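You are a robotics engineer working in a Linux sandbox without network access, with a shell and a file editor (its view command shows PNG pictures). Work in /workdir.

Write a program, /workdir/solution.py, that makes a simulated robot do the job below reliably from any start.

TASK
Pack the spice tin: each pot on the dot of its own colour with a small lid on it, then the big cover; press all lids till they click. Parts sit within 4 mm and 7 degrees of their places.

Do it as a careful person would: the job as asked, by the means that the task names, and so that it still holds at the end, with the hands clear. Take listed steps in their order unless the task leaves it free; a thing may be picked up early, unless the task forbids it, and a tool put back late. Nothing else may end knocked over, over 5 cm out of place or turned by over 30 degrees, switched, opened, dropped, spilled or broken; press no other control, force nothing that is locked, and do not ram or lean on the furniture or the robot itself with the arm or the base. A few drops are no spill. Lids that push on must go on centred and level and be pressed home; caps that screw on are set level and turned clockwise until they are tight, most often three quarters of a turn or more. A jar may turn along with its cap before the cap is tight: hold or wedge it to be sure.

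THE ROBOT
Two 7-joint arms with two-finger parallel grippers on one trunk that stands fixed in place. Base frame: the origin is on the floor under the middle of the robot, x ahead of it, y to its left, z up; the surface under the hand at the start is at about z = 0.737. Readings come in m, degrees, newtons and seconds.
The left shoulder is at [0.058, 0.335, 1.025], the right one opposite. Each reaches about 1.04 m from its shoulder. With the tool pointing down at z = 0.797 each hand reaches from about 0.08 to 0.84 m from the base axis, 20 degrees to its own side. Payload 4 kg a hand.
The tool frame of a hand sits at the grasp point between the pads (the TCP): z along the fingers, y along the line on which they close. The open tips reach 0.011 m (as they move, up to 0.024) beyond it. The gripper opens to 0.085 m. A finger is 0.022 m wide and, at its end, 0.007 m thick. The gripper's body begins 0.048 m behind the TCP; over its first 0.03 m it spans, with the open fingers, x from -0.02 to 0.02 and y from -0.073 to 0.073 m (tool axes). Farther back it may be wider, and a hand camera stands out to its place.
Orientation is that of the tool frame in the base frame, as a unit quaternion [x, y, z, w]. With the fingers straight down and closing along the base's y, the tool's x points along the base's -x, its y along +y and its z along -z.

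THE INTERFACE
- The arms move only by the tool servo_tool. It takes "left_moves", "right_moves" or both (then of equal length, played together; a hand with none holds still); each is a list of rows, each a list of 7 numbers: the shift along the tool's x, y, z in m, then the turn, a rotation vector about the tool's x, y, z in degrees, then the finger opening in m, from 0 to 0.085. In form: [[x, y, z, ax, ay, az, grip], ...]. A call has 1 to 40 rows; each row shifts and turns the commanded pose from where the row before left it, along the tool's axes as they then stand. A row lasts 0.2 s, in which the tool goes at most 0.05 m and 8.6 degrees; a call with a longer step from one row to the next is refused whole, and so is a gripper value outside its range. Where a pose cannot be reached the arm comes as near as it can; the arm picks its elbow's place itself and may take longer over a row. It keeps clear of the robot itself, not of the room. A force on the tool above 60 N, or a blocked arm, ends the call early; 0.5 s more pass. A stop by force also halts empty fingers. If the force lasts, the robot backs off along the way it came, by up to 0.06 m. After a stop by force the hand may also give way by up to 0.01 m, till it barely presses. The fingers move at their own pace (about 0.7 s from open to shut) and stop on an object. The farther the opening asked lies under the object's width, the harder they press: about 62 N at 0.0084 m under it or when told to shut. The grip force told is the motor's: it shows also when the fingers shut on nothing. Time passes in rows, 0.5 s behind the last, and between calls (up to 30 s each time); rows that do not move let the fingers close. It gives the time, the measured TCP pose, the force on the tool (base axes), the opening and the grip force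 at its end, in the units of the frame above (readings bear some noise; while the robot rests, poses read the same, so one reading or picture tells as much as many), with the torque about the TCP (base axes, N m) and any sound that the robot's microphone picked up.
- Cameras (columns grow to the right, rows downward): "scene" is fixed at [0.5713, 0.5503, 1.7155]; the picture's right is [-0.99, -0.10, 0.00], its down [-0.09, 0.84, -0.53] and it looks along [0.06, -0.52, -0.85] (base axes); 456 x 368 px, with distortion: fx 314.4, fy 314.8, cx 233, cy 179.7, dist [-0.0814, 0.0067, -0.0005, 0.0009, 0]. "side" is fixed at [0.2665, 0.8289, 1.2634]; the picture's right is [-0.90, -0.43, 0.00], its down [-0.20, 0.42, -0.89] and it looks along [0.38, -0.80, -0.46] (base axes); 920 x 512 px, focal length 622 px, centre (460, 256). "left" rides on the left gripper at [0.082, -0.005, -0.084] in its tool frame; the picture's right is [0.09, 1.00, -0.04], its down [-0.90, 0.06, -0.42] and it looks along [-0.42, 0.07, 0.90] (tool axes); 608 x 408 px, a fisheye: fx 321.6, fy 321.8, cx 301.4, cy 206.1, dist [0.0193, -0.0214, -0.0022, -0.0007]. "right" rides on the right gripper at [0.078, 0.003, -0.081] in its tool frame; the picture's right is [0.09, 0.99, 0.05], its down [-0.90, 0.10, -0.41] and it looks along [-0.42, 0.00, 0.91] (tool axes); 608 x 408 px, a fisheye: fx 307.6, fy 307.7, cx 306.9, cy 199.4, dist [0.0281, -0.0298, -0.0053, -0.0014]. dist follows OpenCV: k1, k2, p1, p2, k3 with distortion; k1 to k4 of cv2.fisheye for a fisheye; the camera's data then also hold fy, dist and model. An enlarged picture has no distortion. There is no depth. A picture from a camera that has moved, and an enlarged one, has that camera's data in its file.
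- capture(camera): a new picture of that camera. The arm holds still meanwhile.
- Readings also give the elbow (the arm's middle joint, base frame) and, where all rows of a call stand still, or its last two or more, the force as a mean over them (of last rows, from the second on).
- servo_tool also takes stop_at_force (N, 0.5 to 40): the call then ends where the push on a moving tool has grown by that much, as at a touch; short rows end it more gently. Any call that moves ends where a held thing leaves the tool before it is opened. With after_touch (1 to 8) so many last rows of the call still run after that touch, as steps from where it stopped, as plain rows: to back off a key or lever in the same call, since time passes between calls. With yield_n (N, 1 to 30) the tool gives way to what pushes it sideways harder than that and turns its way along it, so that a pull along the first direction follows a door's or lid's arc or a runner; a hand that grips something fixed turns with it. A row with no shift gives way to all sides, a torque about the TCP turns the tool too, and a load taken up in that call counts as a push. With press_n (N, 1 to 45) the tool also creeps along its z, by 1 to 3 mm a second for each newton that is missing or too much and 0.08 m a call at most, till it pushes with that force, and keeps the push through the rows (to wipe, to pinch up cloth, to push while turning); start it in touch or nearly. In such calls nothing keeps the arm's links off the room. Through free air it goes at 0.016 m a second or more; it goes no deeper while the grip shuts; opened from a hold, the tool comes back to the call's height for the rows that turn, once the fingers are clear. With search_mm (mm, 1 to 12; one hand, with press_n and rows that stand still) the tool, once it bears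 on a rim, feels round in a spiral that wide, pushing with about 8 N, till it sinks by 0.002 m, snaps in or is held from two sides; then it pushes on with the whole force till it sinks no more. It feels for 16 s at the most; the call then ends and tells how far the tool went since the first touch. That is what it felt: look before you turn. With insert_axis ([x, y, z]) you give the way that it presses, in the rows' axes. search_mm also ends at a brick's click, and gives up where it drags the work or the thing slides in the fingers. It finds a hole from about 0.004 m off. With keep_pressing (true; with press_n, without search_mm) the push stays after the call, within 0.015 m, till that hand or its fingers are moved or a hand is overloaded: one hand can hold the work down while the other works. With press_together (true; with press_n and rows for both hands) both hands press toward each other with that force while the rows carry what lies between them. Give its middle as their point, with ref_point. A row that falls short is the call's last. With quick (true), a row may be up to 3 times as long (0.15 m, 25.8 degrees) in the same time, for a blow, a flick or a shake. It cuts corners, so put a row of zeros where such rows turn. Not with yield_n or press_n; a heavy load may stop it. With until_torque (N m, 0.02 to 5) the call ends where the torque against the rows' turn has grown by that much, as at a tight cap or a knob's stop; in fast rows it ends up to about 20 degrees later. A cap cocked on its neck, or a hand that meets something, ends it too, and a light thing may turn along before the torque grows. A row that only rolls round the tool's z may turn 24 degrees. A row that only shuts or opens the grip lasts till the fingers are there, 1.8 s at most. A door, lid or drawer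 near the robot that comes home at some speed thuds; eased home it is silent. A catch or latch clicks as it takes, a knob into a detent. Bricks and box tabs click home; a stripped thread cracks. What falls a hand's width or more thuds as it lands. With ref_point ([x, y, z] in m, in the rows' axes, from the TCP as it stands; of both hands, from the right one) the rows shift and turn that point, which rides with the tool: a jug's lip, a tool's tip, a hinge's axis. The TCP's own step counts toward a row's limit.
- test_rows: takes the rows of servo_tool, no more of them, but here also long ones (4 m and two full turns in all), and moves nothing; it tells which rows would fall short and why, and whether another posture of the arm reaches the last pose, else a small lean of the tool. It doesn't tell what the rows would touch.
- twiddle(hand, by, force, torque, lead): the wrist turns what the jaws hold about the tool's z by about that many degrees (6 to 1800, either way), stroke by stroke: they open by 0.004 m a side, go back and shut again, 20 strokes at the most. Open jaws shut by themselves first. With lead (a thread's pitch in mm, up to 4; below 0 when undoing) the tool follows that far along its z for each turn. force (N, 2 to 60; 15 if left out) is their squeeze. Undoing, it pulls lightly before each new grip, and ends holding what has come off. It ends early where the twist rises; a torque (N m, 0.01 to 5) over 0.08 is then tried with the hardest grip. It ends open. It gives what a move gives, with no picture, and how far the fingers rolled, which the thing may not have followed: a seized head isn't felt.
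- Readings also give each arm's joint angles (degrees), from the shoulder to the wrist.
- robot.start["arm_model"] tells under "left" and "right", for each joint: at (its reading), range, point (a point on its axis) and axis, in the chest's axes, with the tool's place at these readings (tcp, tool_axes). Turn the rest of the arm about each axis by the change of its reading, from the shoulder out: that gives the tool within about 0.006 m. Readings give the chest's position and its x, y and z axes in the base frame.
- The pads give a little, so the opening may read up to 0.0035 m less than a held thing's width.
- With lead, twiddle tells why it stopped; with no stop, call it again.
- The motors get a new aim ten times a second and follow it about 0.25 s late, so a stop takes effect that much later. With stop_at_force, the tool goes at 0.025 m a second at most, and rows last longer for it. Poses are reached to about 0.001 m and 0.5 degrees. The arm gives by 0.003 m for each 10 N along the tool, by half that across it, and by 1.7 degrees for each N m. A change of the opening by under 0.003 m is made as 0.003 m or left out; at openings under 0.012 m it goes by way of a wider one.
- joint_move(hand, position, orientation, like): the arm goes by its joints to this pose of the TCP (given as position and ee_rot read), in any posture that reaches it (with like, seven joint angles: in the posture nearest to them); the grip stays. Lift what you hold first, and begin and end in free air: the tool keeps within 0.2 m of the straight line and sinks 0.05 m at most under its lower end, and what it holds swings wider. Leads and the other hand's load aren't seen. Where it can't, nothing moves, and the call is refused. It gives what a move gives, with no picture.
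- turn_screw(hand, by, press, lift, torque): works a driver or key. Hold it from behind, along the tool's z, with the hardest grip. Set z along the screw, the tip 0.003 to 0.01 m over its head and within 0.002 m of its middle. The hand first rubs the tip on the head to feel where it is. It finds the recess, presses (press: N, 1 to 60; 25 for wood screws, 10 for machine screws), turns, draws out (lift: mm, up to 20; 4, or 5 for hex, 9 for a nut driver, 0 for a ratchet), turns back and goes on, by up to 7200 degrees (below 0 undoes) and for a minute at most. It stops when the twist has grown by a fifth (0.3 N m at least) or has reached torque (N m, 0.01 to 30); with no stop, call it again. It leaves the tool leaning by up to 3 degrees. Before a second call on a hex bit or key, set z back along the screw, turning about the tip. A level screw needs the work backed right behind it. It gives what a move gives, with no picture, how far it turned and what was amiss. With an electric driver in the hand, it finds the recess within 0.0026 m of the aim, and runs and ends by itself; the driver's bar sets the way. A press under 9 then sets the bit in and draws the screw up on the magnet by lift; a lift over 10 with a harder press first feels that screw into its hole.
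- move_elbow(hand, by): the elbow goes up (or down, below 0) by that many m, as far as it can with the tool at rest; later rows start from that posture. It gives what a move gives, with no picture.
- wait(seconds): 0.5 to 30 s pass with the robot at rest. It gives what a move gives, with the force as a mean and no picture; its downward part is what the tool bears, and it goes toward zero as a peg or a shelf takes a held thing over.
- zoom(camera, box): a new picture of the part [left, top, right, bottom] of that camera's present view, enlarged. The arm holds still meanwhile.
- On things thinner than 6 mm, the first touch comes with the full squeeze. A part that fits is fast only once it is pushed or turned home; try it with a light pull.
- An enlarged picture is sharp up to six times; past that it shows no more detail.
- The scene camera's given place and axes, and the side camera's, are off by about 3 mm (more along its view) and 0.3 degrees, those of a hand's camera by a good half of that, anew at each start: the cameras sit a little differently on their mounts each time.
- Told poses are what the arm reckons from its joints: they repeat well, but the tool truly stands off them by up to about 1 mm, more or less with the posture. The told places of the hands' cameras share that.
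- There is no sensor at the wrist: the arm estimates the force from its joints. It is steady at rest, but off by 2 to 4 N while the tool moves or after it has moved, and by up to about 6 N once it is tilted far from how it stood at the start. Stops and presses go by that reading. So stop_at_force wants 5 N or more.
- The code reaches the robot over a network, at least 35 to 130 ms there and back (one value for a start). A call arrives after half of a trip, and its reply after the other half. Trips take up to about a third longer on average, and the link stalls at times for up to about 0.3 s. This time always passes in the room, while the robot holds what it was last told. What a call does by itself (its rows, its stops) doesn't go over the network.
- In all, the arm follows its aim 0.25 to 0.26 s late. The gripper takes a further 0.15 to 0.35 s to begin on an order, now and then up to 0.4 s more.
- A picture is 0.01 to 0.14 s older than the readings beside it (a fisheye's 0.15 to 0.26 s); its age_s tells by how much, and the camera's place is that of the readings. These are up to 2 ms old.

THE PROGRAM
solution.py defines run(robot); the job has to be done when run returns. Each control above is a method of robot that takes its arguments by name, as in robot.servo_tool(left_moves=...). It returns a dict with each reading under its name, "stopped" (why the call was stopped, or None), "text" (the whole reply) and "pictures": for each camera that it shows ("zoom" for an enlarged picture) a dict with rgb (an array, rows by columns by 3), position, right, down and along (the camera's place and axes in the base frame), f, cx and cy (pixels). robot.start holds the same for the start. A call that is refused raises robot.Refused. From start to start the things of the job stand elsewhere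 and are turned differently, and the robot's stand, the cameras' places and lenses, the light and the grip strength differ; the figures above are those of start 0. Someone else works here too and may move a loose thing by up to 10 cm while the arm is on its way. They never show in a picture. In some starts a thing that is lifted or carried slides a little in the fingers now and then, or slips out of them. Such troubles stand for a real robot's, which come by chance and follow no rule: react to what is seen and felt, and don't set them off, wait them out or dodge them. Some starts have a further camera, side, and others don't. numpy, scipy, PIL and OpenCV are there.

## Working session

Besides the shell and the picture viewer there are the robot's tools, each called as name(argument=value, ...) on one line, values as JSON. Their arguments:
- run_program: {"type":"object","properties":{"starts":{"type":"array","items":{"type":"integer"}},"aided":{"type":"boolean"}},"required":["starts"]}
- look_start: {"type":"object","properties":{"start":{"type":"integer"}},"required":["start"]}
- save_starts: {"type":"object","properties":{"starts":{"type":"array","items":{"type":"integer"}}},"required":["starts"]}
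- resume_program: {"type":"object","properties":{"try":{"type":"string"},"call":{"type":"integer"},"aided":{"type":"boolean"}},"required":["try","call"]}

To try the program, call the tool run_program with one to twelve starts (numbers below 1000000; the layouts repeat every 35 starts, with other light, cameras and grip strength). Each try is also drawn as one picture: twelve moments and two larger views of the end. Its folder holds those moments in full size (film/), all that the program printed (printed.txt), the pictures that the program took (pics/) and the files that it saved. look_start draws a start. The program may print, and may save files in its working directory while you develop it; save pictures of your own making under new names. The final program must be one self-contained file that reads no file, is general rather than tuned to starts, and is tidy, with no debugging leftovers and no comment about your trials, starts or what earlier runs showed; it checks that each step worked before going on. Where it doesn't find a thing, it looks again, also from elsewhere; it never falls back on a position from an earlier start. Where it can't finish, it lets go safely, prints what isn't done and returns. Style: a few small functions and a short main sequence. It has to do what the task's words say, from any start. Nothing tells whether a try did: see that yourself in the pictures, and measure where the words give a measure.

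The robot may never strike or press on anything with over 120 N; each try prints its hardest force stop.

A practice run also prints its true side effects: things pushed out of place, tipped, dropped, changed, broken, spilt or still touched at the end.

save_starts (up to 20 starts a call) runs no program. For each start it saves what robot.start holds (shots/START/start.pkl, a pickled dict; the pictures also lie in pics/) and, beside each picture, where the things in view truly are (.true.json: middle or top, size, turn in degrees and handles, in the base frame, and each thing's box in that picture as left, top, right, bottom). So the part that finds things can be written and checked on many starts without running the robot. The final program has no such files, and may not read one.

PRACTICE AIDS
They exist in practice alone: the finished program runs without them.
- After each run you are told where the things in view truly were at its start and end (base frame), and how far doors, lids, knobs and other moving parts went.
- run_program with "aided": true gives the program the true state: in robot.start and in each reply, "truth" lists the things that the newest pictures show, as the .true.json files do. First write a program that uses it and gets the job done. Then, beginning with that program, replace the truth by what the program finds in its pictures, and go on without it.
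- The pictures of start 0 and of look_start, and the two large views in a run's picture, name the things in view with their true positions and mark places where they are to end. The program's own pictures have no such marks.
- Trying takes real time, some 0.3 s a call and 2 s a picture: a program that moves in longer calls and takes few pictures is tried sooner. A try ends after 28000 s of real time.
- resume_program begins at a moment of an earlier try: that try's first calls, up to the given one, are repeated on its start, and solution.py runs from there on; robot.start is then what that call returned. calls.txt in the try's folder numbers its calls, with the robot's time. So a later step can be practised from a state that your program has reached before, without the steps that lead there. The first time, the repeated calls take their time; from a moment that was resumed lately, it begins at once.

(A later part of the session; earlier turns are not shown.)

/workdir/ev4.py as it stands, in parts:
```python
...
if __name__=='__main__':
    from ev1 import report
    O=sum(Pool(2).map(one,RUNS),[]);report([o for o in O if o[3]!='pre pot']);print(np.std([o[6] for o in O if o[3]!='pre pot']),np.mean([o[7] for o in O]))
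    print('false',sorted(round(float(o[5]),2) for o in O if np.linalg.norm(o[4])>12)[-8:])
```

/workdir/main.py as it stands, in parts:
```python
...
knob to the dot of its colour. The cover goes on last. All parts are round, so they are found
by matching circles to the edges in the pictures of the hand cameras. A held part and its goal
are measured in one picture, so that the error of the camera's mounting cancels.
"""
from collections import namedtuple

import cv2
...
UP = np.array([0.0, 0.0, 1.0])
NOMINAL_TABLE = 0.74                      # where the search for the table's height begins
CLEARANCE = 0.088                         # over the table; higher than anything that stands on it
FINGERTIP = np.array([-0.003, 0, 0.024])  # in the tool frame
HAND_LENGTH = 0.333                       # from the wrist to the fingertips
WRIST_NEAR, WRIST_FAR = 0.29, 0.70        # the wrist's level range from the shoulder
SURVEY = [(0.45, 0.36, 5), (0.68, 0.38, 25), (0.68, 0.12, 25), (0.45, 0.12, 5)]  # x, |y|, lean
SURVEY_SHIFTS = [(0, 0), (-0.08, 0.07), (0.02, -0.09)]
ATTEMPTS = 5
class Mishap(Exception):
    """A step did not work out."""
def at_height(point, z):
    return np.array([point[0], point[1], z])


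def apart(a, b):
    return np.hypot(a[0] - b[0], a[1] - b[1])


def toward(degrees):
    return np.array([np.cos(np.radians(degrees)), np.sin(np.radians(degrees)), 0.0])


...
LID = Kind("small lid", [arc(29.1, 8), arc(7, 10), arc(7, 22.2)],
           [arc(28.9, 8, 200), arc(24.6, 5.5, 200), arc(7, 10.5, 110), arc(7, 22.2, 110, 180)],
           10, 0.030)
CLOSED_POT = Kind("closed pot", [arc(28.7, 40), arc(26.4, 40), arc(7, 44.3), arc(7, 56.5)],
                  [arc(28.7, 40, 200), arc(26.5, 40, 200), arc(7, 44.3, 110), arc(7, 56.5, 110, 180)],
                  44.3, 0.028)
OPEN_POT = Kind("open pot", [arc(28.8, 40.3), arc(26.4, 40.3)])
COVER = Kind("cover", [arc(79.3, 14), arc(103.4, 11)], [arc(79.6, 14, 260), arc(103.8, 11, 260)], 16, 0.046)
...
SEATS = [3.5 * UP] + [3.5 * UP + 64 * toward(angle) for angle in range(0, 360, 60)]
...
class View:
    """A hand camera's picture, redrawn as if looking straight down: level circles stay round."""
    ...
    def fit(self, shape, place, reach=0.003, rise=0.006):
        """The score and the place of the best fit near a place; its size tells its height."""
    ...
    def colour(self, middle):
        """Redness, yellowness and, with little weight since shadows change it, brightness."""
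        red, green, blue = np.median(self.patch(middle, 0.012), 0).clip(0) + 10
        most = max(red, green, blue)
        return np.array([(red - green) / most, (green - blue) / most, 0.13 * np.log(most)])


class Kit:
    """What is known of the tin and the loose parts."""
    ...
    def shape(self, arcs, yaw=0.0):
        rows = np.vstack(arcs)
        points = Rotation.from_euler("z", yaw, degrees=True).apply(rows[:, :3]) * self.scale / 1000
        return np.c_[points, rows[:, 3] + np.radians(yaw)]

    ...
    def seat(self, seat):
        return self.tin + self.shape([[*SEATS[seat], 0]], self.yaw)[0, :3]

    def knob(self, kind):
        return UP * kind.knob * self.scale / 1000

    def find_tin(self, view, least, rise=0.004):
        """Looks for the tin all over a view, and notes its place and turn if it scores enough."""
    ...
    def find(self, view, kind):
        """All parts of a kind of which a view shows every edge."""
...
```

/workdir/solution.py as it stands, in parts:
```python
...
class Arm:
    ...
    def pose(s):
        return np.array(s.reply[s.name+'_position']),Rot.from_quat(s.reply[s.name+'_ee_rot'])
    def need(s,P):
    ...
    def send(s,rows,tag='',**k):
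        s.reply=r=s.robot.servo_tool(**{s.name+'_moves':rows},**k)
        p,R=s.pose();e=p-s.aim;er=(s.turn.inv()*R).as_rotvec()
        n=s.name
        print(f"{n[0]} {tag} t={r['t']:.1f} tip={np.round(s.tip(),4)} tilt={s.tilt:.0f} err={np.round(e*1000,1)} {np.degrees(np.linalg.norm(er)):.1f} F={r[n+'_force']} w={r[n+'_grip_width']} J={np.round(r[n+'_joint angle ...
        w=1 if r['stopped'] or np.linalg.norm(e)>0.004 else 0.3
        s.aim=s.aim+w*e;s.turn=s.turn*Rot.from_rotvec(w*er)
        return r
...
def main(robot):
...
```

```bash
cd /workdir && cat >> main.py <<'E'

    def take_stock(self, views):
        """Lists the loose parts in the views, each once, and no more of them than are left."""
        left = len(SEATS) - len(self.filled)
        taken = [self.seat(seat) for seat in self.filled]
        self.things = []
        for kind, most in ((COVER, 1), (CLOSED_POT, 1), (LID, left), (OPEN_POT, left)):
            for thing in sorted((thing for view in views for thing in self.find(view, kind)), key=lambda t: -t.score):
                seat_ring = kind is OPEN_POT and apart(thing.place, self.tin) < 0.11
                if not seat_ring and len(self.loose(kind)) < most and all(apart(thing.place, p) > 0.03 for p in taken):
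                    self.things.append(thing)
                    taken.append(thing.place)

    def loose(self, kind):
        return [thing for thing in self.things if thing.kind is kind]

    def missing(self):
        left = len(SEATS) - len(self.filled) - len(self.loose(CLOSED_POT))
        return [kind.name for kind, count in ((COVER, 1), (LID, left), (OPEN_POT, left)) if len(self.loose(kind)) < count]

    def pot_for(self, seat):
        """The open pot that falls to a seat when all are paired with the free dots by colour."""
        pots = self.loose(OPEN_POT)
        seats = [free for free in range(len(SEATS)) if free not in self.filled]
        if len(pots) < len(seats):
            raise Mishap("a pot is missing")
        misfit = [[np.sum((pot.colour - self.colours[free]) ** 2) for pot in pots] for free in seats]
        return pots[linear_sum_assignment(misfit)[1][seats.index(seat)]]


# ---------------------------------------------------------------- moving

class Arm:
    """One arm. Its hand points down, leaning toward its heading, with the camera in front."""

    def __init__(self, robot, name, side):
        self.robot, self.name, self.side = robot, name, side
        self.shoulder = np.array([0.06, 0.335 * side, 0])
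        self.rest = np.array([0.38, 0.40 * side, 0.97])
        self.heading, self.lean, self.opening = 0, 5, 0.085
        self.clicked = False
        self.taken_from = None
        self.reply = robot.joint_move(hand=name, position=list(self.rest), orientation=list(self.turn().as_quat()),
                                      like=[0, 30, 0, 80, 0, 60, 0])
        self.aim = self.pose()

    def turn(self):
        return Rotation.from_euler("ZYX", [self.heading, -self.lean, 180], degrees=True)

    def pose(self):
        return np.array(self.reply[self.name + "_position"]), Rotation.from_quat(self.reply[self.name + "_ee_rot"])

    def tip(self):
        position, turn = self.pose()
        return position + turn.apply(FINGERTIP)

    def holds(self):
        return self.opening == 0 and self.reply[self.name + "_grip_width"] > 0.009

    def bearing(self, place):
        return np.degrees(np.arctan2(place[1] - self.shoulder[1], place[0] - self.shoulder[0]))

    def lean_for(self, *places):
        beyond = max(apart(place, self.shoulder) for place in places) - WRIST_FAR
        return np.degrees(np.arcsin(np.clip(beyond / HAND_LENGTH, 0.09, 0.6)))

    def face(self, place, obstacles=()):
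        """Heads for a place, swung aside if the wrist or the fingers would be cramped there."""
        def cost(heading):
            wrist = apart(place - HAND_LENGTH * np.sin(np.radians(self.lean)) * toward(heading), self.shoulder)
            overlaps = [radius - apart(place + side * toward(heading + 90), middle)
                        for middle, radius in obstacles for side in (-0.05, 0.05)]
            return max(0, WRIST_NEAR - wrist, wrist - WRIST_FAR - 0.01, *overlaps)

        self.heading = min(self.bearing(place) + self.side * np.array(sorted(range(-90, 91, 10), key=abs)), key=cost)

    def rows_to(self, tip):
        start, start_turn = self.aim
        self.aim = end, end_turn = tip - self.turn().apply(FINGERTIP), self.turn()
        twist = (start_turn.inv() * end_turn).as_rotvec(degrees=True)
        count = int(max(np.linalg.norm(end - start) / 0.04, np.linalg.norm(twist) / 8)) + 1
        turns = [start_turn * Rotation.from_rotvec(twist * row / count, degrees=True) for row in range(count)]
        return [np.r_[turn.inv().apply(end - start), twist] / count for turn in turns]

    def send(self, rows, **options):
        """Plays rows of six numbers with the present opening; tells whether they were stopped."""
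        options[self.name + "_moves"] = [[*map(float, row), self.opening] for row in rows]
        self.reply = self.robot.servo_tool(**options)
        self.clicked |= bool(re.search("heard:.*(snap|click)", self.reply["text"]))
        if self.reply["stopped"]:
            self.aim = self.pose()
        if self.opening == 0 and not self.holds():
            raise Mishap("the fingers are empty")
        return self.reply["stopped"]

    def move(self, tip):
        """Goes straight through free air, and lets the arm settle."""
        for _ in range(2):
            if self.send(self.rows_to(tip) + [np.zeros(6)] * 2):
                raise Mishap(self.reply["stopped"])
            if np.linalg.norm(self.tip() - tip) < 0.003:
                return
            self.aim = self.pose()

    def touch(self, tip, tolerance):
        """Goes down to a light touch, which has to come at the height of the given point."""
        self.send(self.rows_to(tip - (tolerance + 0.01) * UP), stop_at_force=6)
        if abs(self.tip()[2] - tip[2]) > tolerance:
            raise Mishap("the touch came at the wrong height")

    def press(self):
        """Pushes down harder and harder till it clicks, then takes the load off."""
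        start = self.tip()
        way = -UP - 0.3 * toward(self.bearing(start))  # a loaded arm gives outward; this cancels it
        for depth in np.arange(0.008, 0.06, 0.004):
            if self.clicked or self.send(self.rows_to(start + depth * way)) or self.reply[self.name + "_force"][2] > 50:
                break
        if not self.reply["stopped"]:
            self.send(self.rows_to(at_height(start, self.tip()[2])))
        if not self.clicked:
            raise Mishap("it did not click")

    def grip(self, opening):
        self.opening = opening
        self.send([np.zeros(6)])

    def rise(self, z):
        if self.tip()[2] < z - 0.005:
            self.move(at_height(self.tip(), z))

    def hover(self, place, z, back=0.0, obstacles=()):
        self.face(place, obstacles)
        self.move(at_height(place, z) - back * toward(self.heading))

    def park(self):
        if apart(self.tip(), self.rest) > 0.02:
            self.lean = 5
            self.hover(self.rest, self.rest[2])

    def look(self):
        self.reply = self.robot.capture(camera=self.name)
        return View(self.reply["pictures"][self.name])


# ---------------------------------------------------------------- the job

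class Job:
    def __init__(self, robot):
        self.robot, self.kit = robot, Kit()
        self.arms = [Arm(robot, "left", 1), Arm(robot, "right", -1)]
        self.lid_clicked = False  # on the pot in work

    def use(self, arm):
        for other in self.arms:
            if other is not arm:
                other.park()
        return arm

    def arm_for(self, *places):
        return min(self.arms, key=lambda arm: max(apart(place, arm.shoulder) for place in places))

    def height(self, kind=LID):
        """Where the fingertips travel so that they and their load pass over everything."""
        return self.kit.tin[2] + CLEARANCE + self.kit.knob(kind)[2]

    def sweep(self, shift):
        views = []
        for arm in map(self.use, self.arms):
            arm.opening = 0.085
            for x, y, arm.lean in SURVEY:
                arm.hover([x + shift[0], (y + shift[1]) * arm.side, 0], NOMINAL_TABLE + 0.22)
                views.append(arm.look())
        return views

    def measure_tin(self):
        """Looks at the empty tin from three places, for the kit's size and the dots' colours."""
        kit, arm = self.kit, self.use(self.arm_for(self.kit.tin))
        arm.lean, aside = 22, toward(arm.bearing(kit.tin) + 90)
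        eyes, sights, colours = [], [], []
        for place in [kit.tin + shift * aside for shift in (-0.08, 0, 0.08)]:
            arm.hover(place, NOMINAL_TABLE + 0.15, 0.04)
            view = arm.look()
            if kit.find_tin(view, 0.8, 0.02) < 0.8:
                raise Mishap("the tin is not where it was")
            eyes.append(view.eye)
            sights.append(kit.tin - view.eye)
            colours.append([view.colour(kit.seat(seat)) for seat in range(len(SEATS))])
        kit.scale = np.linalg.norm(eyes[0] - eyes[-1]) / np.linalg.norm(sights[0] - sights[-1])
        kit.tin = np.mean(eyes, 0) + kit.scale * np.mean(sights, 0)
        kit.colours = list(np.mean(colours, 0))

    def survey(self):
        """Looks over the table, and again from other places while anything is missing."""
        kit, views, tin_seen = self.kit, [], False
        for shift in SURVEY_SHIFTS:
            fresh = sorted(self.sweep(shift), key=lambda view: apart(view.eye, kit.tin))
            views += fresh
            tin_seen = tin_seen or any(kit.find_tin(view, 0.7, 0.008 if kit.colours else 0.04) > 0.7 for view in fresh)
            if tin_seen:
                if not kit.colours:
                    self.measure_tin()
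                kit.take_stock(views)
                if not kit.missing():
                    break
        if not tin_seen:
            raise Mishap("the tin is not in sight")

    def nearest(self, things, place, within):
        things = [thing for thing in things if apart(thing.place, place) < within]
        if not things:
            raise Mishap("a part is not in sight")
        return min(things, key=lambda thing: apart(thing.place, place))

    def grasp(self, arm, thing, *goals):
        """Takes a part by its knob, leaning the hand enough to reach the goals with it."""
        kit, kind, place = self.kit, thing.kind, thing.place
        obstacles = [(kit.tin, 0.11)] + [(pot.place, 0.025) for pot in kit.loose(OPEN_POT)]
        self.use(arm).opening = kind.opening
        for _ in range(ATTEMPTS):
            arm.lean = arm.lean_for(place, *goals)
            arm.hover(place, self.height(kind), 0.03, obstacles)
            place = self.nearest(kit.find(arm.look(), kind), place, 0.03 if kind is CLOSED_POT else 0.12).place
            arm.lean = arm.lean_for(place, *goals)
            arm.hover(place, self.height(kind), 0, obstacles)
            arm.move(place + kit.knob(kind) + 0.032 * UP)
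            score, place = arm.look().fit(kit.shape(kind.arcs), place, 0.004)
            if score > 0.7:
                break
            arm.rise(self.height(kind))
        else:
            raise Mishap(f"the {kind.name} does not stay in its place")
        arm.touch(place + kit.knob(kind), 0.008)
        arm.move(arm.tip() + 0.002 * UP)
        arm.grip(0)
        arm.taken_from, arm.clicked = arm.tip(), False
        kit.things = [other for other in kit.things if other is not thing]

    def put_down(self, arm, tip):
        arm.hover(tip, arm.tip()[2])
        arm.touch(tip, 0.1)
        self.let_go(arm)

    def let_go(self, arm):
        arm.grip(min(0.085, arm.reply[arm.name + "_grip_width"] + 0.015))
        arm.rise(self.height(CLOSED_POT))

    def lower(self, arm, kind, near, back, goal_in):
        """Carries the held part over and sets it on its goal, which goal_in finds in a view."""
        kit = self.kit
        arm.rise(self.height(kind))
        arm.hover(near, self.height(kind), back)
        view = arm.look()
        score, held = view.fit(kit.shape(kind.held, arm.heading), arm.tip() - kit.knob(kind), 0.007, 0.009)
        if score < 0.7:
            raise Mishap(f"the {kind.name} sits askew in the fingers")
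        tip = arm.tip() + goal_in(view) - held
        arm.move(at_height(tip, self.height(kind)))
        arm.touch(tip, 0.006)

    def seat_in(self, view, seat):
        if self.kit.find_tin(view, 0.42) < 0.42:
            raise Mishap("the tin is not where it was")
        return self.kit.seat(seat)

    def pass_across(self, lid):
        """Brings a lid to a bare spot between the arms."""
        arm, middle = self.arm_for(lid.place), at_height([0.42, 0], self.kit.tin[2])
        self.grasp(arm, lid)
        arm.rise(self.height())
        arm.hover(middle, self.height(), 0.08)
        view = arm.look()

        def clutter(spot):
            patch = view.patch(spot, 0.042).clip(1)
            return np.mean((patch.max(0) + 20) / patch.min(0))

        spot = min((middle + [x / 100, y / 100, 0] for x in range(-4, 7) for y in range(-10, 11)), key=clutter)
        self.put_down(arm, spot + self.kit.knob(LID))
        return lid._replace(place=spot)

    def put_lid_on(self, pot, seat):
        """Sets the nearest small lid on a pot; gives the arm, which still holds it."""
        kit = self.kit
        arm = self.arm_for(pot.place, kit.seat(seat))
        lid = self.nearest(kit.loose(LID), arm.shoulder, 2)
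        if (apart(lid.place, arm.shoulder) > 0.79 or lid.place[1] * arm.side < -0.2) and self.arm_for(lid.place) is not arm:
            lid = self.pass_across(lid)
        self.grasp(arm, lid, pot.place, kit.seat(seat))
        mouth = kit.knob(CLOSED_POT) - kit.knob(LID)
        self.lower(arm, LID, pot.place, 0.07,
                   lambda view: self.nearest(kit.find(view, OPEN_POT), pot.place, 0.025).place + mouth)
        return arm

    def pack(self, seat):
        """Closes the pot of a seat's colour and stands it there."""
        kit = self.kit
        if kit.loose(CLOSED_POT):
            pot = kit.loose(CLOSED_POT)[0]
            arm = self.arm_for(pot.place, kit.seat(seat))
            self.grasp(arm, pot, kit.seat(seat))
        else:
            pot, self.lid_clicked = kit.pot_for(seat), False
            arm = self.put_lid_on(pot, seat)
        if not self.lid_clicked:
            arm.press()
        self.lid_clicked, arm.taken_from = True, arm.tip()
        kit.things = [other for other in kit.things if other is not pot]
        self.lower(arm, CLOSED_POT, kit.seat(seat), 0.07, lambda view: self.seat_in(view, seat))
        self.let_go(arm)
        view = arm.look()
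        goal = self.seat_in(view, seat)
        score, place = view.fit(kit.shape(CLOSED_POT.arcs), goal, 0.008, 0)
        if score < 0.6 or apart(place, goal) > 0.003:
            raise Mishap("the pot is not in its seat")
        kit.filled.append(seat)

    def close(self):
        """Presses the cover on the tin, which shows through its glass."""
        kit = self.kit
        cover = self.nearest(kit.loose(COVER), kit.tin, 2)
        arm = self.arm_for(cover.place, kit.tin)
        self.grasp(arm, cover, kit.tin)
        self.lower(arm, COVER, kit.tin, 0, lambda view: self.seat_in(view, 0) + 0.056 * kit.scale * UP)
        arm.press()
        self.let_go(arm)

    def clear_hands(self):
        """Puts back whatever is held and lifts the hands clear."""
        for arm in self.arms:
            if not arm.holds():
                arm.opening = max(arm.opening, 0.02)
            arm.rise(self.height(CLOSED_POT))
            if arm.holds():
                self.put_down(arm, arm.taken_from)

    def persist(self, step, *arguments):
        """Tries a step till it works, starting afresh from what is seen after each mishap."""
        for attempt in range(ATTEMPTS):
            try:
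                if attempt:
                    self.clear_hands()
                if attempt or not self.kit.colours:
                    self.survey()
                step(*arguments)
                return True
            except (Mishap, self.robot.Refused) as mishap:
                print(f"Trouble: {mishap}.")
        return False

    def withdraw(self):
        for _ in range(ATTEMPTS):
            with suppress(Mishap, self.robot.Refused):
                self.clear_hands()
                self.use(None)
                return


def run(robot):
    job = Job(robot)
    done = all(job.persist(job.pack, seat) for seat in range(len(SEATS))) and job.persist(job.close)
    job.withdraw()
    if done:
        print("The tin is packed and all lids have clicked.")
    else:
        print(f"Not done: {len(SEATS) - len(job.kit.filled)} pots are not packed, and the cover is not on.")
E
python3 - <<'E'
s=open('/workdir/main.py').read()
s=s.replace("from collections import namedtuple\n","import re\nfrom collections import namedtuple\nfrom contextlib import suppress\n")
open('/workdir/main.py','w').write(s)
E
cat > dbg.py <<'E'


# ======================= debug suffix
np.set_printoptions(precision=4,suppress=True,linewidth=250)
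import sys,traceback
def _wrap(cls,name,after=None,before=None):
    f=getattr(cls,name)
    def g(self,*a,**k):
        if before: before(self,*a,**k)
        try: r=f(self,*a,**k)
        except Exception as e:
            if after: after(self,e,*a,**k)
            raise
        if after: after(self,r,*a,**k)
        return r
    setattr(cls,name,g)
_N=[0];_TR=[]
def _send(s,r,rows,**k):
    R=s.reply;n=s.name
    who='>'.join(f.name for f in traceback.extract_stack()[:-1] if f.name not in('g','<genexpr>','<lambda>'))
    print(f"{n[0]} {'>'.join(who.split('>')[-3:])} t={R['t']:.1f} tip={s.tip()} h={s.heading:.0f} l={s.lean:.0f} err={np.round((s.pose()[0]-s.aim[0])*1000,1)} F={R[n+'_force']} w={R[n+'_grip_width']} J={np.round(R[n+'_joint angles']).astype(int)}",[l[:110] for l in R['text'].split('\n') if not l.startswith(("left_","right_","chest","t:","left joints allow","right joints allow"))])
_wrap(Arm,'send',_send)
def _look(s,r):
    _N[0]+=1;print(f"  LOOK {_N[0]} err={np.round((s.pose()[0]-s.aim[0])*1000,1)}")
_wrap(Arm,'look',_look)
_wrap(Arm,'touch',lambda s,r,tip,*a,**k:print(f"  TOUCH {sys._getframe(2).f_code.co_name} {getattr(sys._getframe(2).f_locals.get('kind'),'name','')} {np.round((s.tip()-tip)*1000,1)} lean={s.lean:.0f}"))
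def _fit(s,r,shape,place,*a,**k):
    w=sys._getframe(2).f_code.co_name
    if w in('grasp','lower','pack','check_seat'): print(f"  FIT {w} score={r[0]:.2f} at={r[1]} d={np.round((r[1]-place)*1000,1)}")
_wrap(View,'fit',_fit)
_wrap(Kit,'find_tin',lambda s,r,*a,**k:print(f"  TIN {r} {s.tin} yaw={s.yaw} s={s.scale:.4f}"))
_wrap(Kit,'take_stock',lambda s,r,*a:[print(f"  STOCK {t.kind.name} {t.place} {t.score:.2f} {t.colour}") for t in s.things]+[print('  SCALE',s.scale,s.tin,'\n',np.array(s.colours))])
_wrap(Job,'pack',before=lambda s,seat:print('===== seat',seat))
_mi=Mishap.__init__
def _minit(s,*a): _TR.append(str(a[0])[:60]);_mi(s,*a)
Mishap.__init__=_minit
_run=run
def run(robot):
    try: _run(robot)
    finally: print(' '*2300+'TROUBLES',_TR)
E
cat main.py dbg.py > solution.py; python3 -c "import solution"; python3 --version
```

```text
Python 3.13.15
```

run_program(starts=[61])

```text
start 61: the program crashed; ended at 16 s after 4 calls; force stops 0; side effects: none; picture: runs/008_start61/film.png
truly, at the start (base frame, m): spice tin middle [0.682, -0.12, 0.764], turned -89.0 degrees; turmeric pot middle [0.664, 0.205, 0.755], turned 30.0 degrees; chilli pot middle [0.592, 0.2, 0.755], turned -136.0 degrees; coriander pot middle [0.546, 0.136, 0.755], turned 44.0 degrees; mustard pot middle [0.728, 0.27, 0.755], turned 131.0 degrees; salt pot middle [0.649, 0.115, 0.755], turned -104.0 degrees; cumin pot middle [0.747, 0.07, 0.755], turned -110.0 degrees; lentil pot middle [0.767, 0.179, 0.755], turned 127.0 degrees; pot lid middle [0.487, 0.206, 0.743], turned -56.0 degrees; pot lid middle [0.803, 0.264, 0.747], turned -117.0 degrees; pot lid middle [0.569, -0.277, 0.747], turned -2.0 degrees; pot lid middle [0.573, -0.396, 0.747], turned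 127.0 degrees; pot lid middle [0.385, -0.402, 0.743], turned 95.0 degrees; pot lid middle [0.649, -0.307, 0.747], turned -25.0 degrees; pot lid middle [0.775, -0.292, 0.747], turned -143.0 degrees; tin cover middle [0.705, -0.442, 0.754], turned -66.0 degrees
truly, at the end (base frame, m): spice tin middle [0.682, -0.12, 0.764], turned -89.0 degrees; turmeric pot middle [0.664, 0.205, 0.755], turned 30.0 degrees; chilli pot middle [0.592, 0.2, 0.755], turned -136.0 degrees; coriander pot middle [0.546, 0.136, 0.755], turned 44.0 degrees; mustard pot middle [0.728, 0.27, 0.755], turned 131.0 degrees; salt pot middle [0.649, 0.115, 0.755], turned -104.0 degrees; cumin pot middle [0.747, 0.07, 0.755], turned -110.0 degrees; lentil pot middle [0.767, 0.179, 0.755], turned 127.0 degrees; pot lid middle [0.487, 0.206, 0.743], turned -56.0 degrees; pot lid middle [0.803, 0.264, 0.747], turned -117.0 degrees; pot lid middle [0.569, -0.277, 0.747], turned -2.0 degrees; pot lid middle [0.573, -0.396, 0.747], turned 127.0 degrees; pot lid middle [0.385, -0.402, 0.743], turned 95.0 degrees; pot lid middle [0.649, -0.307, 0.747], turned -25.0 degrees; pot lid middle [0.775, -0.292, 0.747], turned -143.0 degrees; tin cover middle [0.705, -0.442, 0.754], turned -66.0 degrees
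                                                                                                                                                                                                                                                                                                                                                                                                                                                                                                                                                                                                                                                                                                                                                                                                                                                                                                                         TROUBLES []
Traceback (most recent call last):
  File "solution.py", line 592, in run
    try: _run(robot)
         ~~~~^^^^^^^
  File "solution.py", line 548, in run
    done = all(job.persist(job.pack, seat) for seat in range(len(SEATS))) and job.persist(job.close)
           ~~~^^^^^^^^^^^^^^^^^^^^^^^^^^^^^^^^^^^^^^^^^^^^^^^^^^^^^^^^^^^
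  File "solution.py", line 548, in <genexpr>
    done = all(job.persist(job.pack, seat) for seat in range(len(SEATS))) and job.persist(job.close)
               ~~~~~~~~~~~^^^^^^^^^^^^^^^^
  File "solution.py", line 531, in persist
    self.survey()
    ~~~~~~~~~~~^^
  File "solution.py", line 384, in survey
    fresh = sorted(self.sweep(shift), key=lambda view: apart(view.eye, kit.tin))
                   ~~~~~~~~~~^^^^^^^
  File "solution.py", line 360, in sweep
    views.append(arm.look())
                 ~~~~~~~~^^
  File "solution.py", line 567, in g
    if after: after(self,r,*a,**k)
              ~~~~~^^^^^^^^^^^^^^^
  File "solution.py", line 577, in _look
    _N[0]+=1;print(f"  LOOK {_N[0]} err={np.round((s.pose()[0]-s.aim[0])*1000,1)}")
                                                   ~~~~~~^^
  File "solution.py", line 239, in pose
    return np.array(self.reply[self.name + "_position"]), Rotation.from_quat(self.reply[self.name + "_ee_rot"])
                    ~~~~~~~~~~^^^^^^^^^^^^^^^^^^^^^^^^^
KeyError: 'left_position'
```

```bash
cd /workdir && python3 - <<'E'
s=open('/workdir/main.py').read()
s=s.replace('''        self.reply = self.robot.capture(camera=self.name)
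        return View(self.reply["pictures"][self.name])''','''        return View(self.robot.capture(camera=self.name)["pictures"][self.name])''')
open('/workdir/main.py','w').write(s)
s=open('/workdir/dbg.py').read()
s=s.replace('''LOOK {_N[0]} err={np.round((s.pose()[0]-s.aim[0])*1000,1)}''','''LOOK {_N[0]} eye={np.round(s.pose()[1].inv().apply(r.eye-s.pose()[0])*1000,1)}''')
open('/workdir/dbg.py','w').write(s)
E
cat main.py dbg.py > solution.py
```

```text
(no output)
```

run_program(starts=[61])

```text
start 61: the program ran to its end; ended at 176 s after 108 calls; force stops 0; side effects: none; picture: runs/009_start61/film.png
truly, at the start (base frame, m): spice tin middle [0.682, -0.12, 0.764], turned -89.0 degrees; turmeric pot middle [0.664, 0.205, 0.755], turned 30.0 degrees; chilli pot middle [0.592, 0.2, 0.755], turned -136.0 degrees; coriander pot middle [0.546, 0.136, 0.755], turned 44.0 degrees; mustard pot middle [0.728, 0.27, 0.755], turned 131.0 degrees; salt pot middle [0.649, 0.115, 0.755], turned -104.0 degrees; cumin pot middle [0.747, 0.07, 0.755], turned -110.0 degrees; lentil pot middle [0.767, 0.179, 0.755], turned 127.0 degrees; pot lid middle [0.487, 0.206, 0.743], turned -56.0 degrees; pot lid middle [0.803, 0.264, 0.747], turned -117.0 degrees; pot lid middle [0.569, -0.277, 0.747], turned -2.0 degrees; pot lid middle [0.573, -0.396, 0.747], turned 127.0 degrees; pot lid middle [0.385, -0.402, 0.743], turned 95.0 degrees; pot lid middle [0.649, -0.307, 0.747], turned -25.0 degrees; pot lid middle [0.775, -0.292, 0.747], turned -143.0 degrees; tin cover middle [0.705, -0.442, 0.754], turned -66.0 degrees
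truly, at the end (base frame, m): spice tin middle [0.682, -0.12, 0.764], turned -89.0 degrees; turmeric pot middle [0.664, 0.205, 0.755], turned 30.0 degrees; chilli pot middle [0.592, 0.2, 0.755], turned -136.0 degrees; coriander pot middle [0.546, 0.136, 0.755], turned 44.0 degrees; mustard pot middle [0.728, 0.27, 0.755], turned 131.0 degrees; salt pot middle [0.649, 0.115, 0.755], turned -104.0 degrees; cumin pot middle [0.747, 0.07, 0.755], turned -110.0 degrees; lentil pot middle [0.767, 0.179, 0.755], turned 127.0 degrees; pot lid middle [0.487, 0.206, 0.743], turned -56.0 degrees; pot lid middle [0.803, 0.264, 0.747], turned -117.0 degrees; pot lid middle [0.569, -0.277, 0.747], turned -2.0 degrees; pot lid middle [0.573, -0.396, 0.747], turned 127.0 degrees; pot lid middle [0.385, -0.402, 0.743], turned 95.0 degrees; pot lid middle [0.649, -0.307, 0.747], turned -25.0 degrees; pot lid middle [0.775, -0.292, 0.747], turned -143.0 degrees; tin cover middle [0.705, -0.442, 0.754], turned -66.0 degrees
]
Not done: 7 pots are not packed, and the cover is not on.
                                                                                                                                                                                                                                                                                                                                                                                                                                                                                                                                                                                                                                                                                                                                                                                                                                                                                                                                                                                                                                                                                                                                                                                                                                                                                                                                                                   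                                                                                                                                                                                                                                                                                                                                                                                                                                                                                                                                                                                                                                                                                                                                                                                                                                                                                                                                                                                                                         TROUBLES ['a part is not in sight', 'a part is not in sight', 'a part is not in sight', 'a part is not in sight', 'a part is not in sight']
```

```bash
cd /workdir && head -62 runs/009_start61/printed.txt | cut -c1-200; ls runs/009_start61/pics | head -30
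```

```text
l sweep>hover>move t=16.3 tip=[0.4498 0.3604 0.9607] h=4 l=5 err=[-0.2  0.3  0.7] F=[0.6, -0.4, -0.8] w=0.0853 J=[-26  14 -27 105   8  58  -7] []
  LOOK 1 eye=[ 82.2  -4.3 -81.4]
l sweep>hover>move t=18.8 tip=[0.6801 0.3805 0.9607] h=4 l=25 err=[0.2 0.4 0.7] F=[-0.8, -0.6, -0.9] w=0.0853 J=[-18  30 -20  86  17  42 -12] []
  LOOK 2 eye=[ 82.   -4.4 -81.5]
l sweep>hover>move t=21.4 tip=[0.6794 0.1202 0.9605] h=-19 l=25 err=[-0.7  0.2  0.5] F=[2.0, -0.1, 0.4] w=0.0853 J=[  4  35 -26  79  22  45 -16] []
  LOOK 3 eye=[ 82.3  -4.2 -81.5]
l sweep>hover>move t=23.9 tip=[0.4497 0.121  0.9606] h=-29 l=5 err=[-0.3  0.8  0.6] F=[0.4, -1.0, -0.3] w=0.0853 J=[  4  22 -34  96  14  62 -13] []
  LOOK 4 eye=[ 82.1  -4.7 -81.5]
l park>hover>move t=26.7 tip=[0.3797 0.4008 0.9709] h=11 l=5 err=[-0.4  0.8  0.9] F=[0.3, -0.9, 0.6] w=0.0853 J=[-28   3 -15 114   1  58   0] []
r sweep>hover>move t=28.3 tip=[ 0.45   -0.3594  0.9596] h=-4 l=5 err=[-0.1  0.7 -0.4] F=[0.1, -1.4, -0.1] w=0.0853 J=[-26  14 -26 105   7  58  -6] []
  LOOK 5 eye=[ 82.3  -1.6 -81.2]
r sweep>hover>move t=30.8 tip=[ 0.6801 -0.3795  0.9603] h=-4 l=25 err=[0.2 0.6 0.3] F=[-1.1, -0.5, -1.0] w=0.0853 J=[-18  30 -20  86  16  42 -12] []
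  LOOK 6 eye=[ 82.2  -1.7 -81.6]
r sweep>hover>move t=33.5 tip=[ 0.6791 -0.1198  0.9593] h=19 l=25 err=[-0.9  0.1 -0.7] F=[0.2, -0.4, -0.5] w=0.0853 J=[  4  35 -25  79  22  45 -15] []
  LOOK 7 eye=[ 82.4  -1.8 -81.4]
r sweep>hover>move t=36.0 tip=[ 0.4496 -0.1202  0.9594] h=29 l=5 err=[-0.5 -0.1 -0.6] F=[-0.7, 0.8, -0.9] w=0.0853 J=[  4  22 -33  96  14  61 -12] []
  LOOK 8 eye=[ 82.3  -1.3 -81.8]
  TIN 0.5498885453283584 [0.6  0.   0.74] yaw=0.0 s=1.0000
  TIN 0.18635040460442437 [0.6  0.   0.74] yaw=0.0 s=1.0000
  TIN 1.485065438067528 [ 0.6827 -0.1204  0.7063] yaw=-29.5 s=1.0000
r measure_tin>hover>move t=42.4 tip=[ 0.6691 -0.2045  0.8893] h=12 l=22 err=[-0.5  0.  -0.7] F=[0.3, -0.4, -1.6] w=0.0853 J=[ -2  36 -22  88  22  37 -17] []
  LOOK 9 eye=[ 82.6  -1.8 -81.4]
  TIN 1.4600392212942865 [ 0.6829 -0.1129  0.7118] yaw=-29.5 s=1.0000
r measure_tin>hover>move t=44.7 tip=[ 0.6442 -0.1335  0.8895] h=19 l=22 err=[-0.6 -0.  -0.5] F=[0.0, -1.4, -0.7] w=0.0853 J=[  4  36 -23  89  23  37 -18] []
  LOOK 10 eye=[ 82.5  -1.5 -81.8]
  TIN 1.5061495732276882 [ 0.6855 -0.1196  0.7124] yaw=-29.5 s=1.0000
r measure_tin>hover>move t=47.1 tip=[ 0.6202 -0.0624  0.8894] h=26 l=22 err=[-0.5  0.  -0.6] F=[0.8, -0.9, -1.7] w=0.0853 J=[ 10  37 -25  88  26  37 -20] []
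  LOOK 11 eye=[ 82.5  -1.2 -81.5]
  TIN 1.4359430988414332 [ 0.6879 -0.1269  0.7123] yaw=-29.5 s=1.0000
  STOCK cover [ 0.7075 -0.4429  0.7421] 1.28 [-0.0554  0.0875  0.5249]
  STOCK closed pot [ 0.5719 -0.3942  0.7319] 1.29 [-0.1104  0.0799  0.6423]
  STOCK small lid [0.4857 0.2043 0.7377] 1.36 [0.0445 0.1676 0.6295]
  STOCK small lid [0.8007 0.2637 0.7385] 1.21 [-0.0583  0.0765  0.6102]
  STOCK small lid [ 0.5699 -0.2777  0.7374] 1.16 [-0.1499  0.0822  0.661 ]
  STOCK small lid [ 0.3875 -0.4024  0.7347] 1.12 [0.0214 0.148  0.6734]
  STOCK small lid [ 0.7783 -0.2938  0.7367] 1.08 [-0.178   0.089   0.6623]
  STOCK small lid [ 0.6531 -0.309   0.7349] 1.07 [-0.2107  0.072   0.6607]
  STOCK open pot [0.5443 0.1349 0.7412] 1.50 [-0.2771  0.593   0.5916]
  STOCK open pot [0.5903 0.1995 0.7386] 1.43 [0.6637 0.1514 0.6443]
  STOCK open pot [0.7264 0.2682 0.7319] 1.41 [0.0874 0.1318 0.5037]
  STOCK open pot [0.7456 0.071  0.7379] 1.39 [0.3142 0.2857 0.5974]
  STOCK open pot [0.6628 0.2044 0.74  ] 1.37 [0.225  0.6501 0.6242]
  STOCK open pot [0.7654 0.1774 0.7356] 1.35 [0.444  0.3873 0.6809]
  STOCK open pot [0.6496 0.1156 0.747 ] 1.30 [-0.0129  0.1518  0.6813]
  SCALE 0.914992460610936 [ 0.6851 -0.1197  0.7382] 
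 [[ 0.162   0.4681  0.7016]
 [-0.2448  0.4403  0.6528]
 [-0.0055  0.0772  0.5807]
 [-0.0348  0.0894  0.7012]
 [ 0.1661  0.1563  0.6193]
 [ 0.3601  0.2192  0.6878]
 [ 0.4779  0.0766  0.6572]]
===== seat 0
r grasp>hover>move t=54.0 tip=[ 0.5421 -0.3911  0.8659] h=-7 l=5 err=[-0.  -0.3 -0.8] F=[0.8, -0.4, -0.4] w=0.0285 J=[-21  32 -21  97  15  48 -12] []
  LOOK 12 eye=[ 82.4  -1.7 -81.6]
Trouble: a part is not in sight.
r park>hover>move t=56.4 tip=[ 0.3797 -0.4     0.9694] h=-11 l=5 err=[-0.3 -0.  -0.6] F=[-0.2, -0.3, -0.8] w=0.0285 J=[-34   4 -22 114   2  58   0] []
l sweep>hover>move t=58.1 tip=[0.4506 0.36   0.9603] h=4 l=5 err=[0.6 0.  0.3] F=[0.7, 0.8, 0.4] w=0.0853 J=[-22  13 -22 105   6  58  -5] []
  LOOK 13 eye=[ 82.   -4.5 -81.3]
l sweep>hover>move t=60.5 tip=[0.6804 0.3804 0.9609] h=4 l=25 err=[0.5 0.3 0.9] F=[0.4, -1.1, -0.4] w=0.0853 J=[-16  30 -17  86  13  41 -10] []
  LOOK 14 eye=[ 82.   -4.6 -81.6]
l sweep>hover>move t=63.2 tip=[0.6797 0.1201 0.9599] h=-19 l=25 err=[-0.4  0.2 -0.1] F=[-1.0, -0.5, 0.3] w=0.0853 J=[  6  34 -22  79  19  44 -13] []
000_left.json
000_left.png
000_right.json
000_right.png
000_scene.json
000_scene.png
000_side.json
000_side.png
006_left.json
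006_left.png
008_left.json
008_left.png
011_left.json
011_left.png
013_left.json
013_left.png
017_right.json
017_right.png
019_right.json
019_right.png
022_right.json
022_right.png
024_right.json
024_right.png
027_right.json
027_right.png
029_right.json
029_right.png
031_right.json
031_right.png
```

```bash
cd /workdir && cat > exp1.py <<'E'
import pickle
LOG=[];TAG=['survey']
def _look2(s):
    r=s.robot.capture(camera=s.name);pic=dict(r['pictures'][s.name]);pic['rgb']=cv2.imencode('.png',pic['rgb'])[1]
    LOG.append(dict(tag=TAG[0],arm=s.name,pic=pic,truth=r['truth'],tip=s.tip(),tilt=s.lean,pose=(s.pose()[0],s.pose()[1].as_quat())))
    return View(r['pictures'][s.name])
Arm.look=_look2
_find=Kit.find
Kit.find=lambda s,v,k:[] if k is CLOSED_POT else _find(s,v,k)
def _run(robot):
  try:
    job=Job(robot);kit=job.kit;job.survey()
    arm=job.use(job.arm_for(kit.tin));arm.lean=25;arm.face(kit.tin);TAG[0]='scale'
    for back,side,z in((.03,0,.28),(.03,0,.18),(.03,0,.095),(.03,-.1,.15),(.03,.1,.15),(.12,0,.2),(.03,0,.28)):
        arm.move(at_height(kit.tin-back*toward(arm.heading)+side*toward(arm.heading+90),.74+z));arm.look()
    for k in range(3):
        TAG[0]='work'
        pot=max(kit.loose(OPEN_POT),key=lambda p:(1 if k==0 else -1)*apart(p.place,job.arm_for(p.place).shoulder))
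        arm=job.put_lid_on(pot,0)
        if k==0:
            start=arm.tip();way=-UP-0.3*toward(arm.bearing(start))
            for depth in np.arange(0.008,0.07,0.004):
                if arm.send(arm.rows_to(start+depth*way)) or arm.reply[arm.name+'_force'][2]>52: break
            _TR.append(f"d={apart(start,arm.shoulder):.2f} depth={depth:.3f} {arm.reply['stopped']} {arm.clicked}")
            if not arm.reply['stopped']: arm.send(arm.rows_to(at_height(start,arm.tip()[2])))
        else: arm.press()
        job.let_go(arm);TAG[0]='closed';arm.look();kit.things=[t for t in kit.things if t is not pot]
    TAG[0]='resurvey'
    for sh in SURVEY_SHIFTS: job.sweep(sh)
  finally: pickle.dump(LOG,open('log.pkl','wb'))
E
cat main.py dbg.py exp1.py > solution.py
```

```text
(no output)
```

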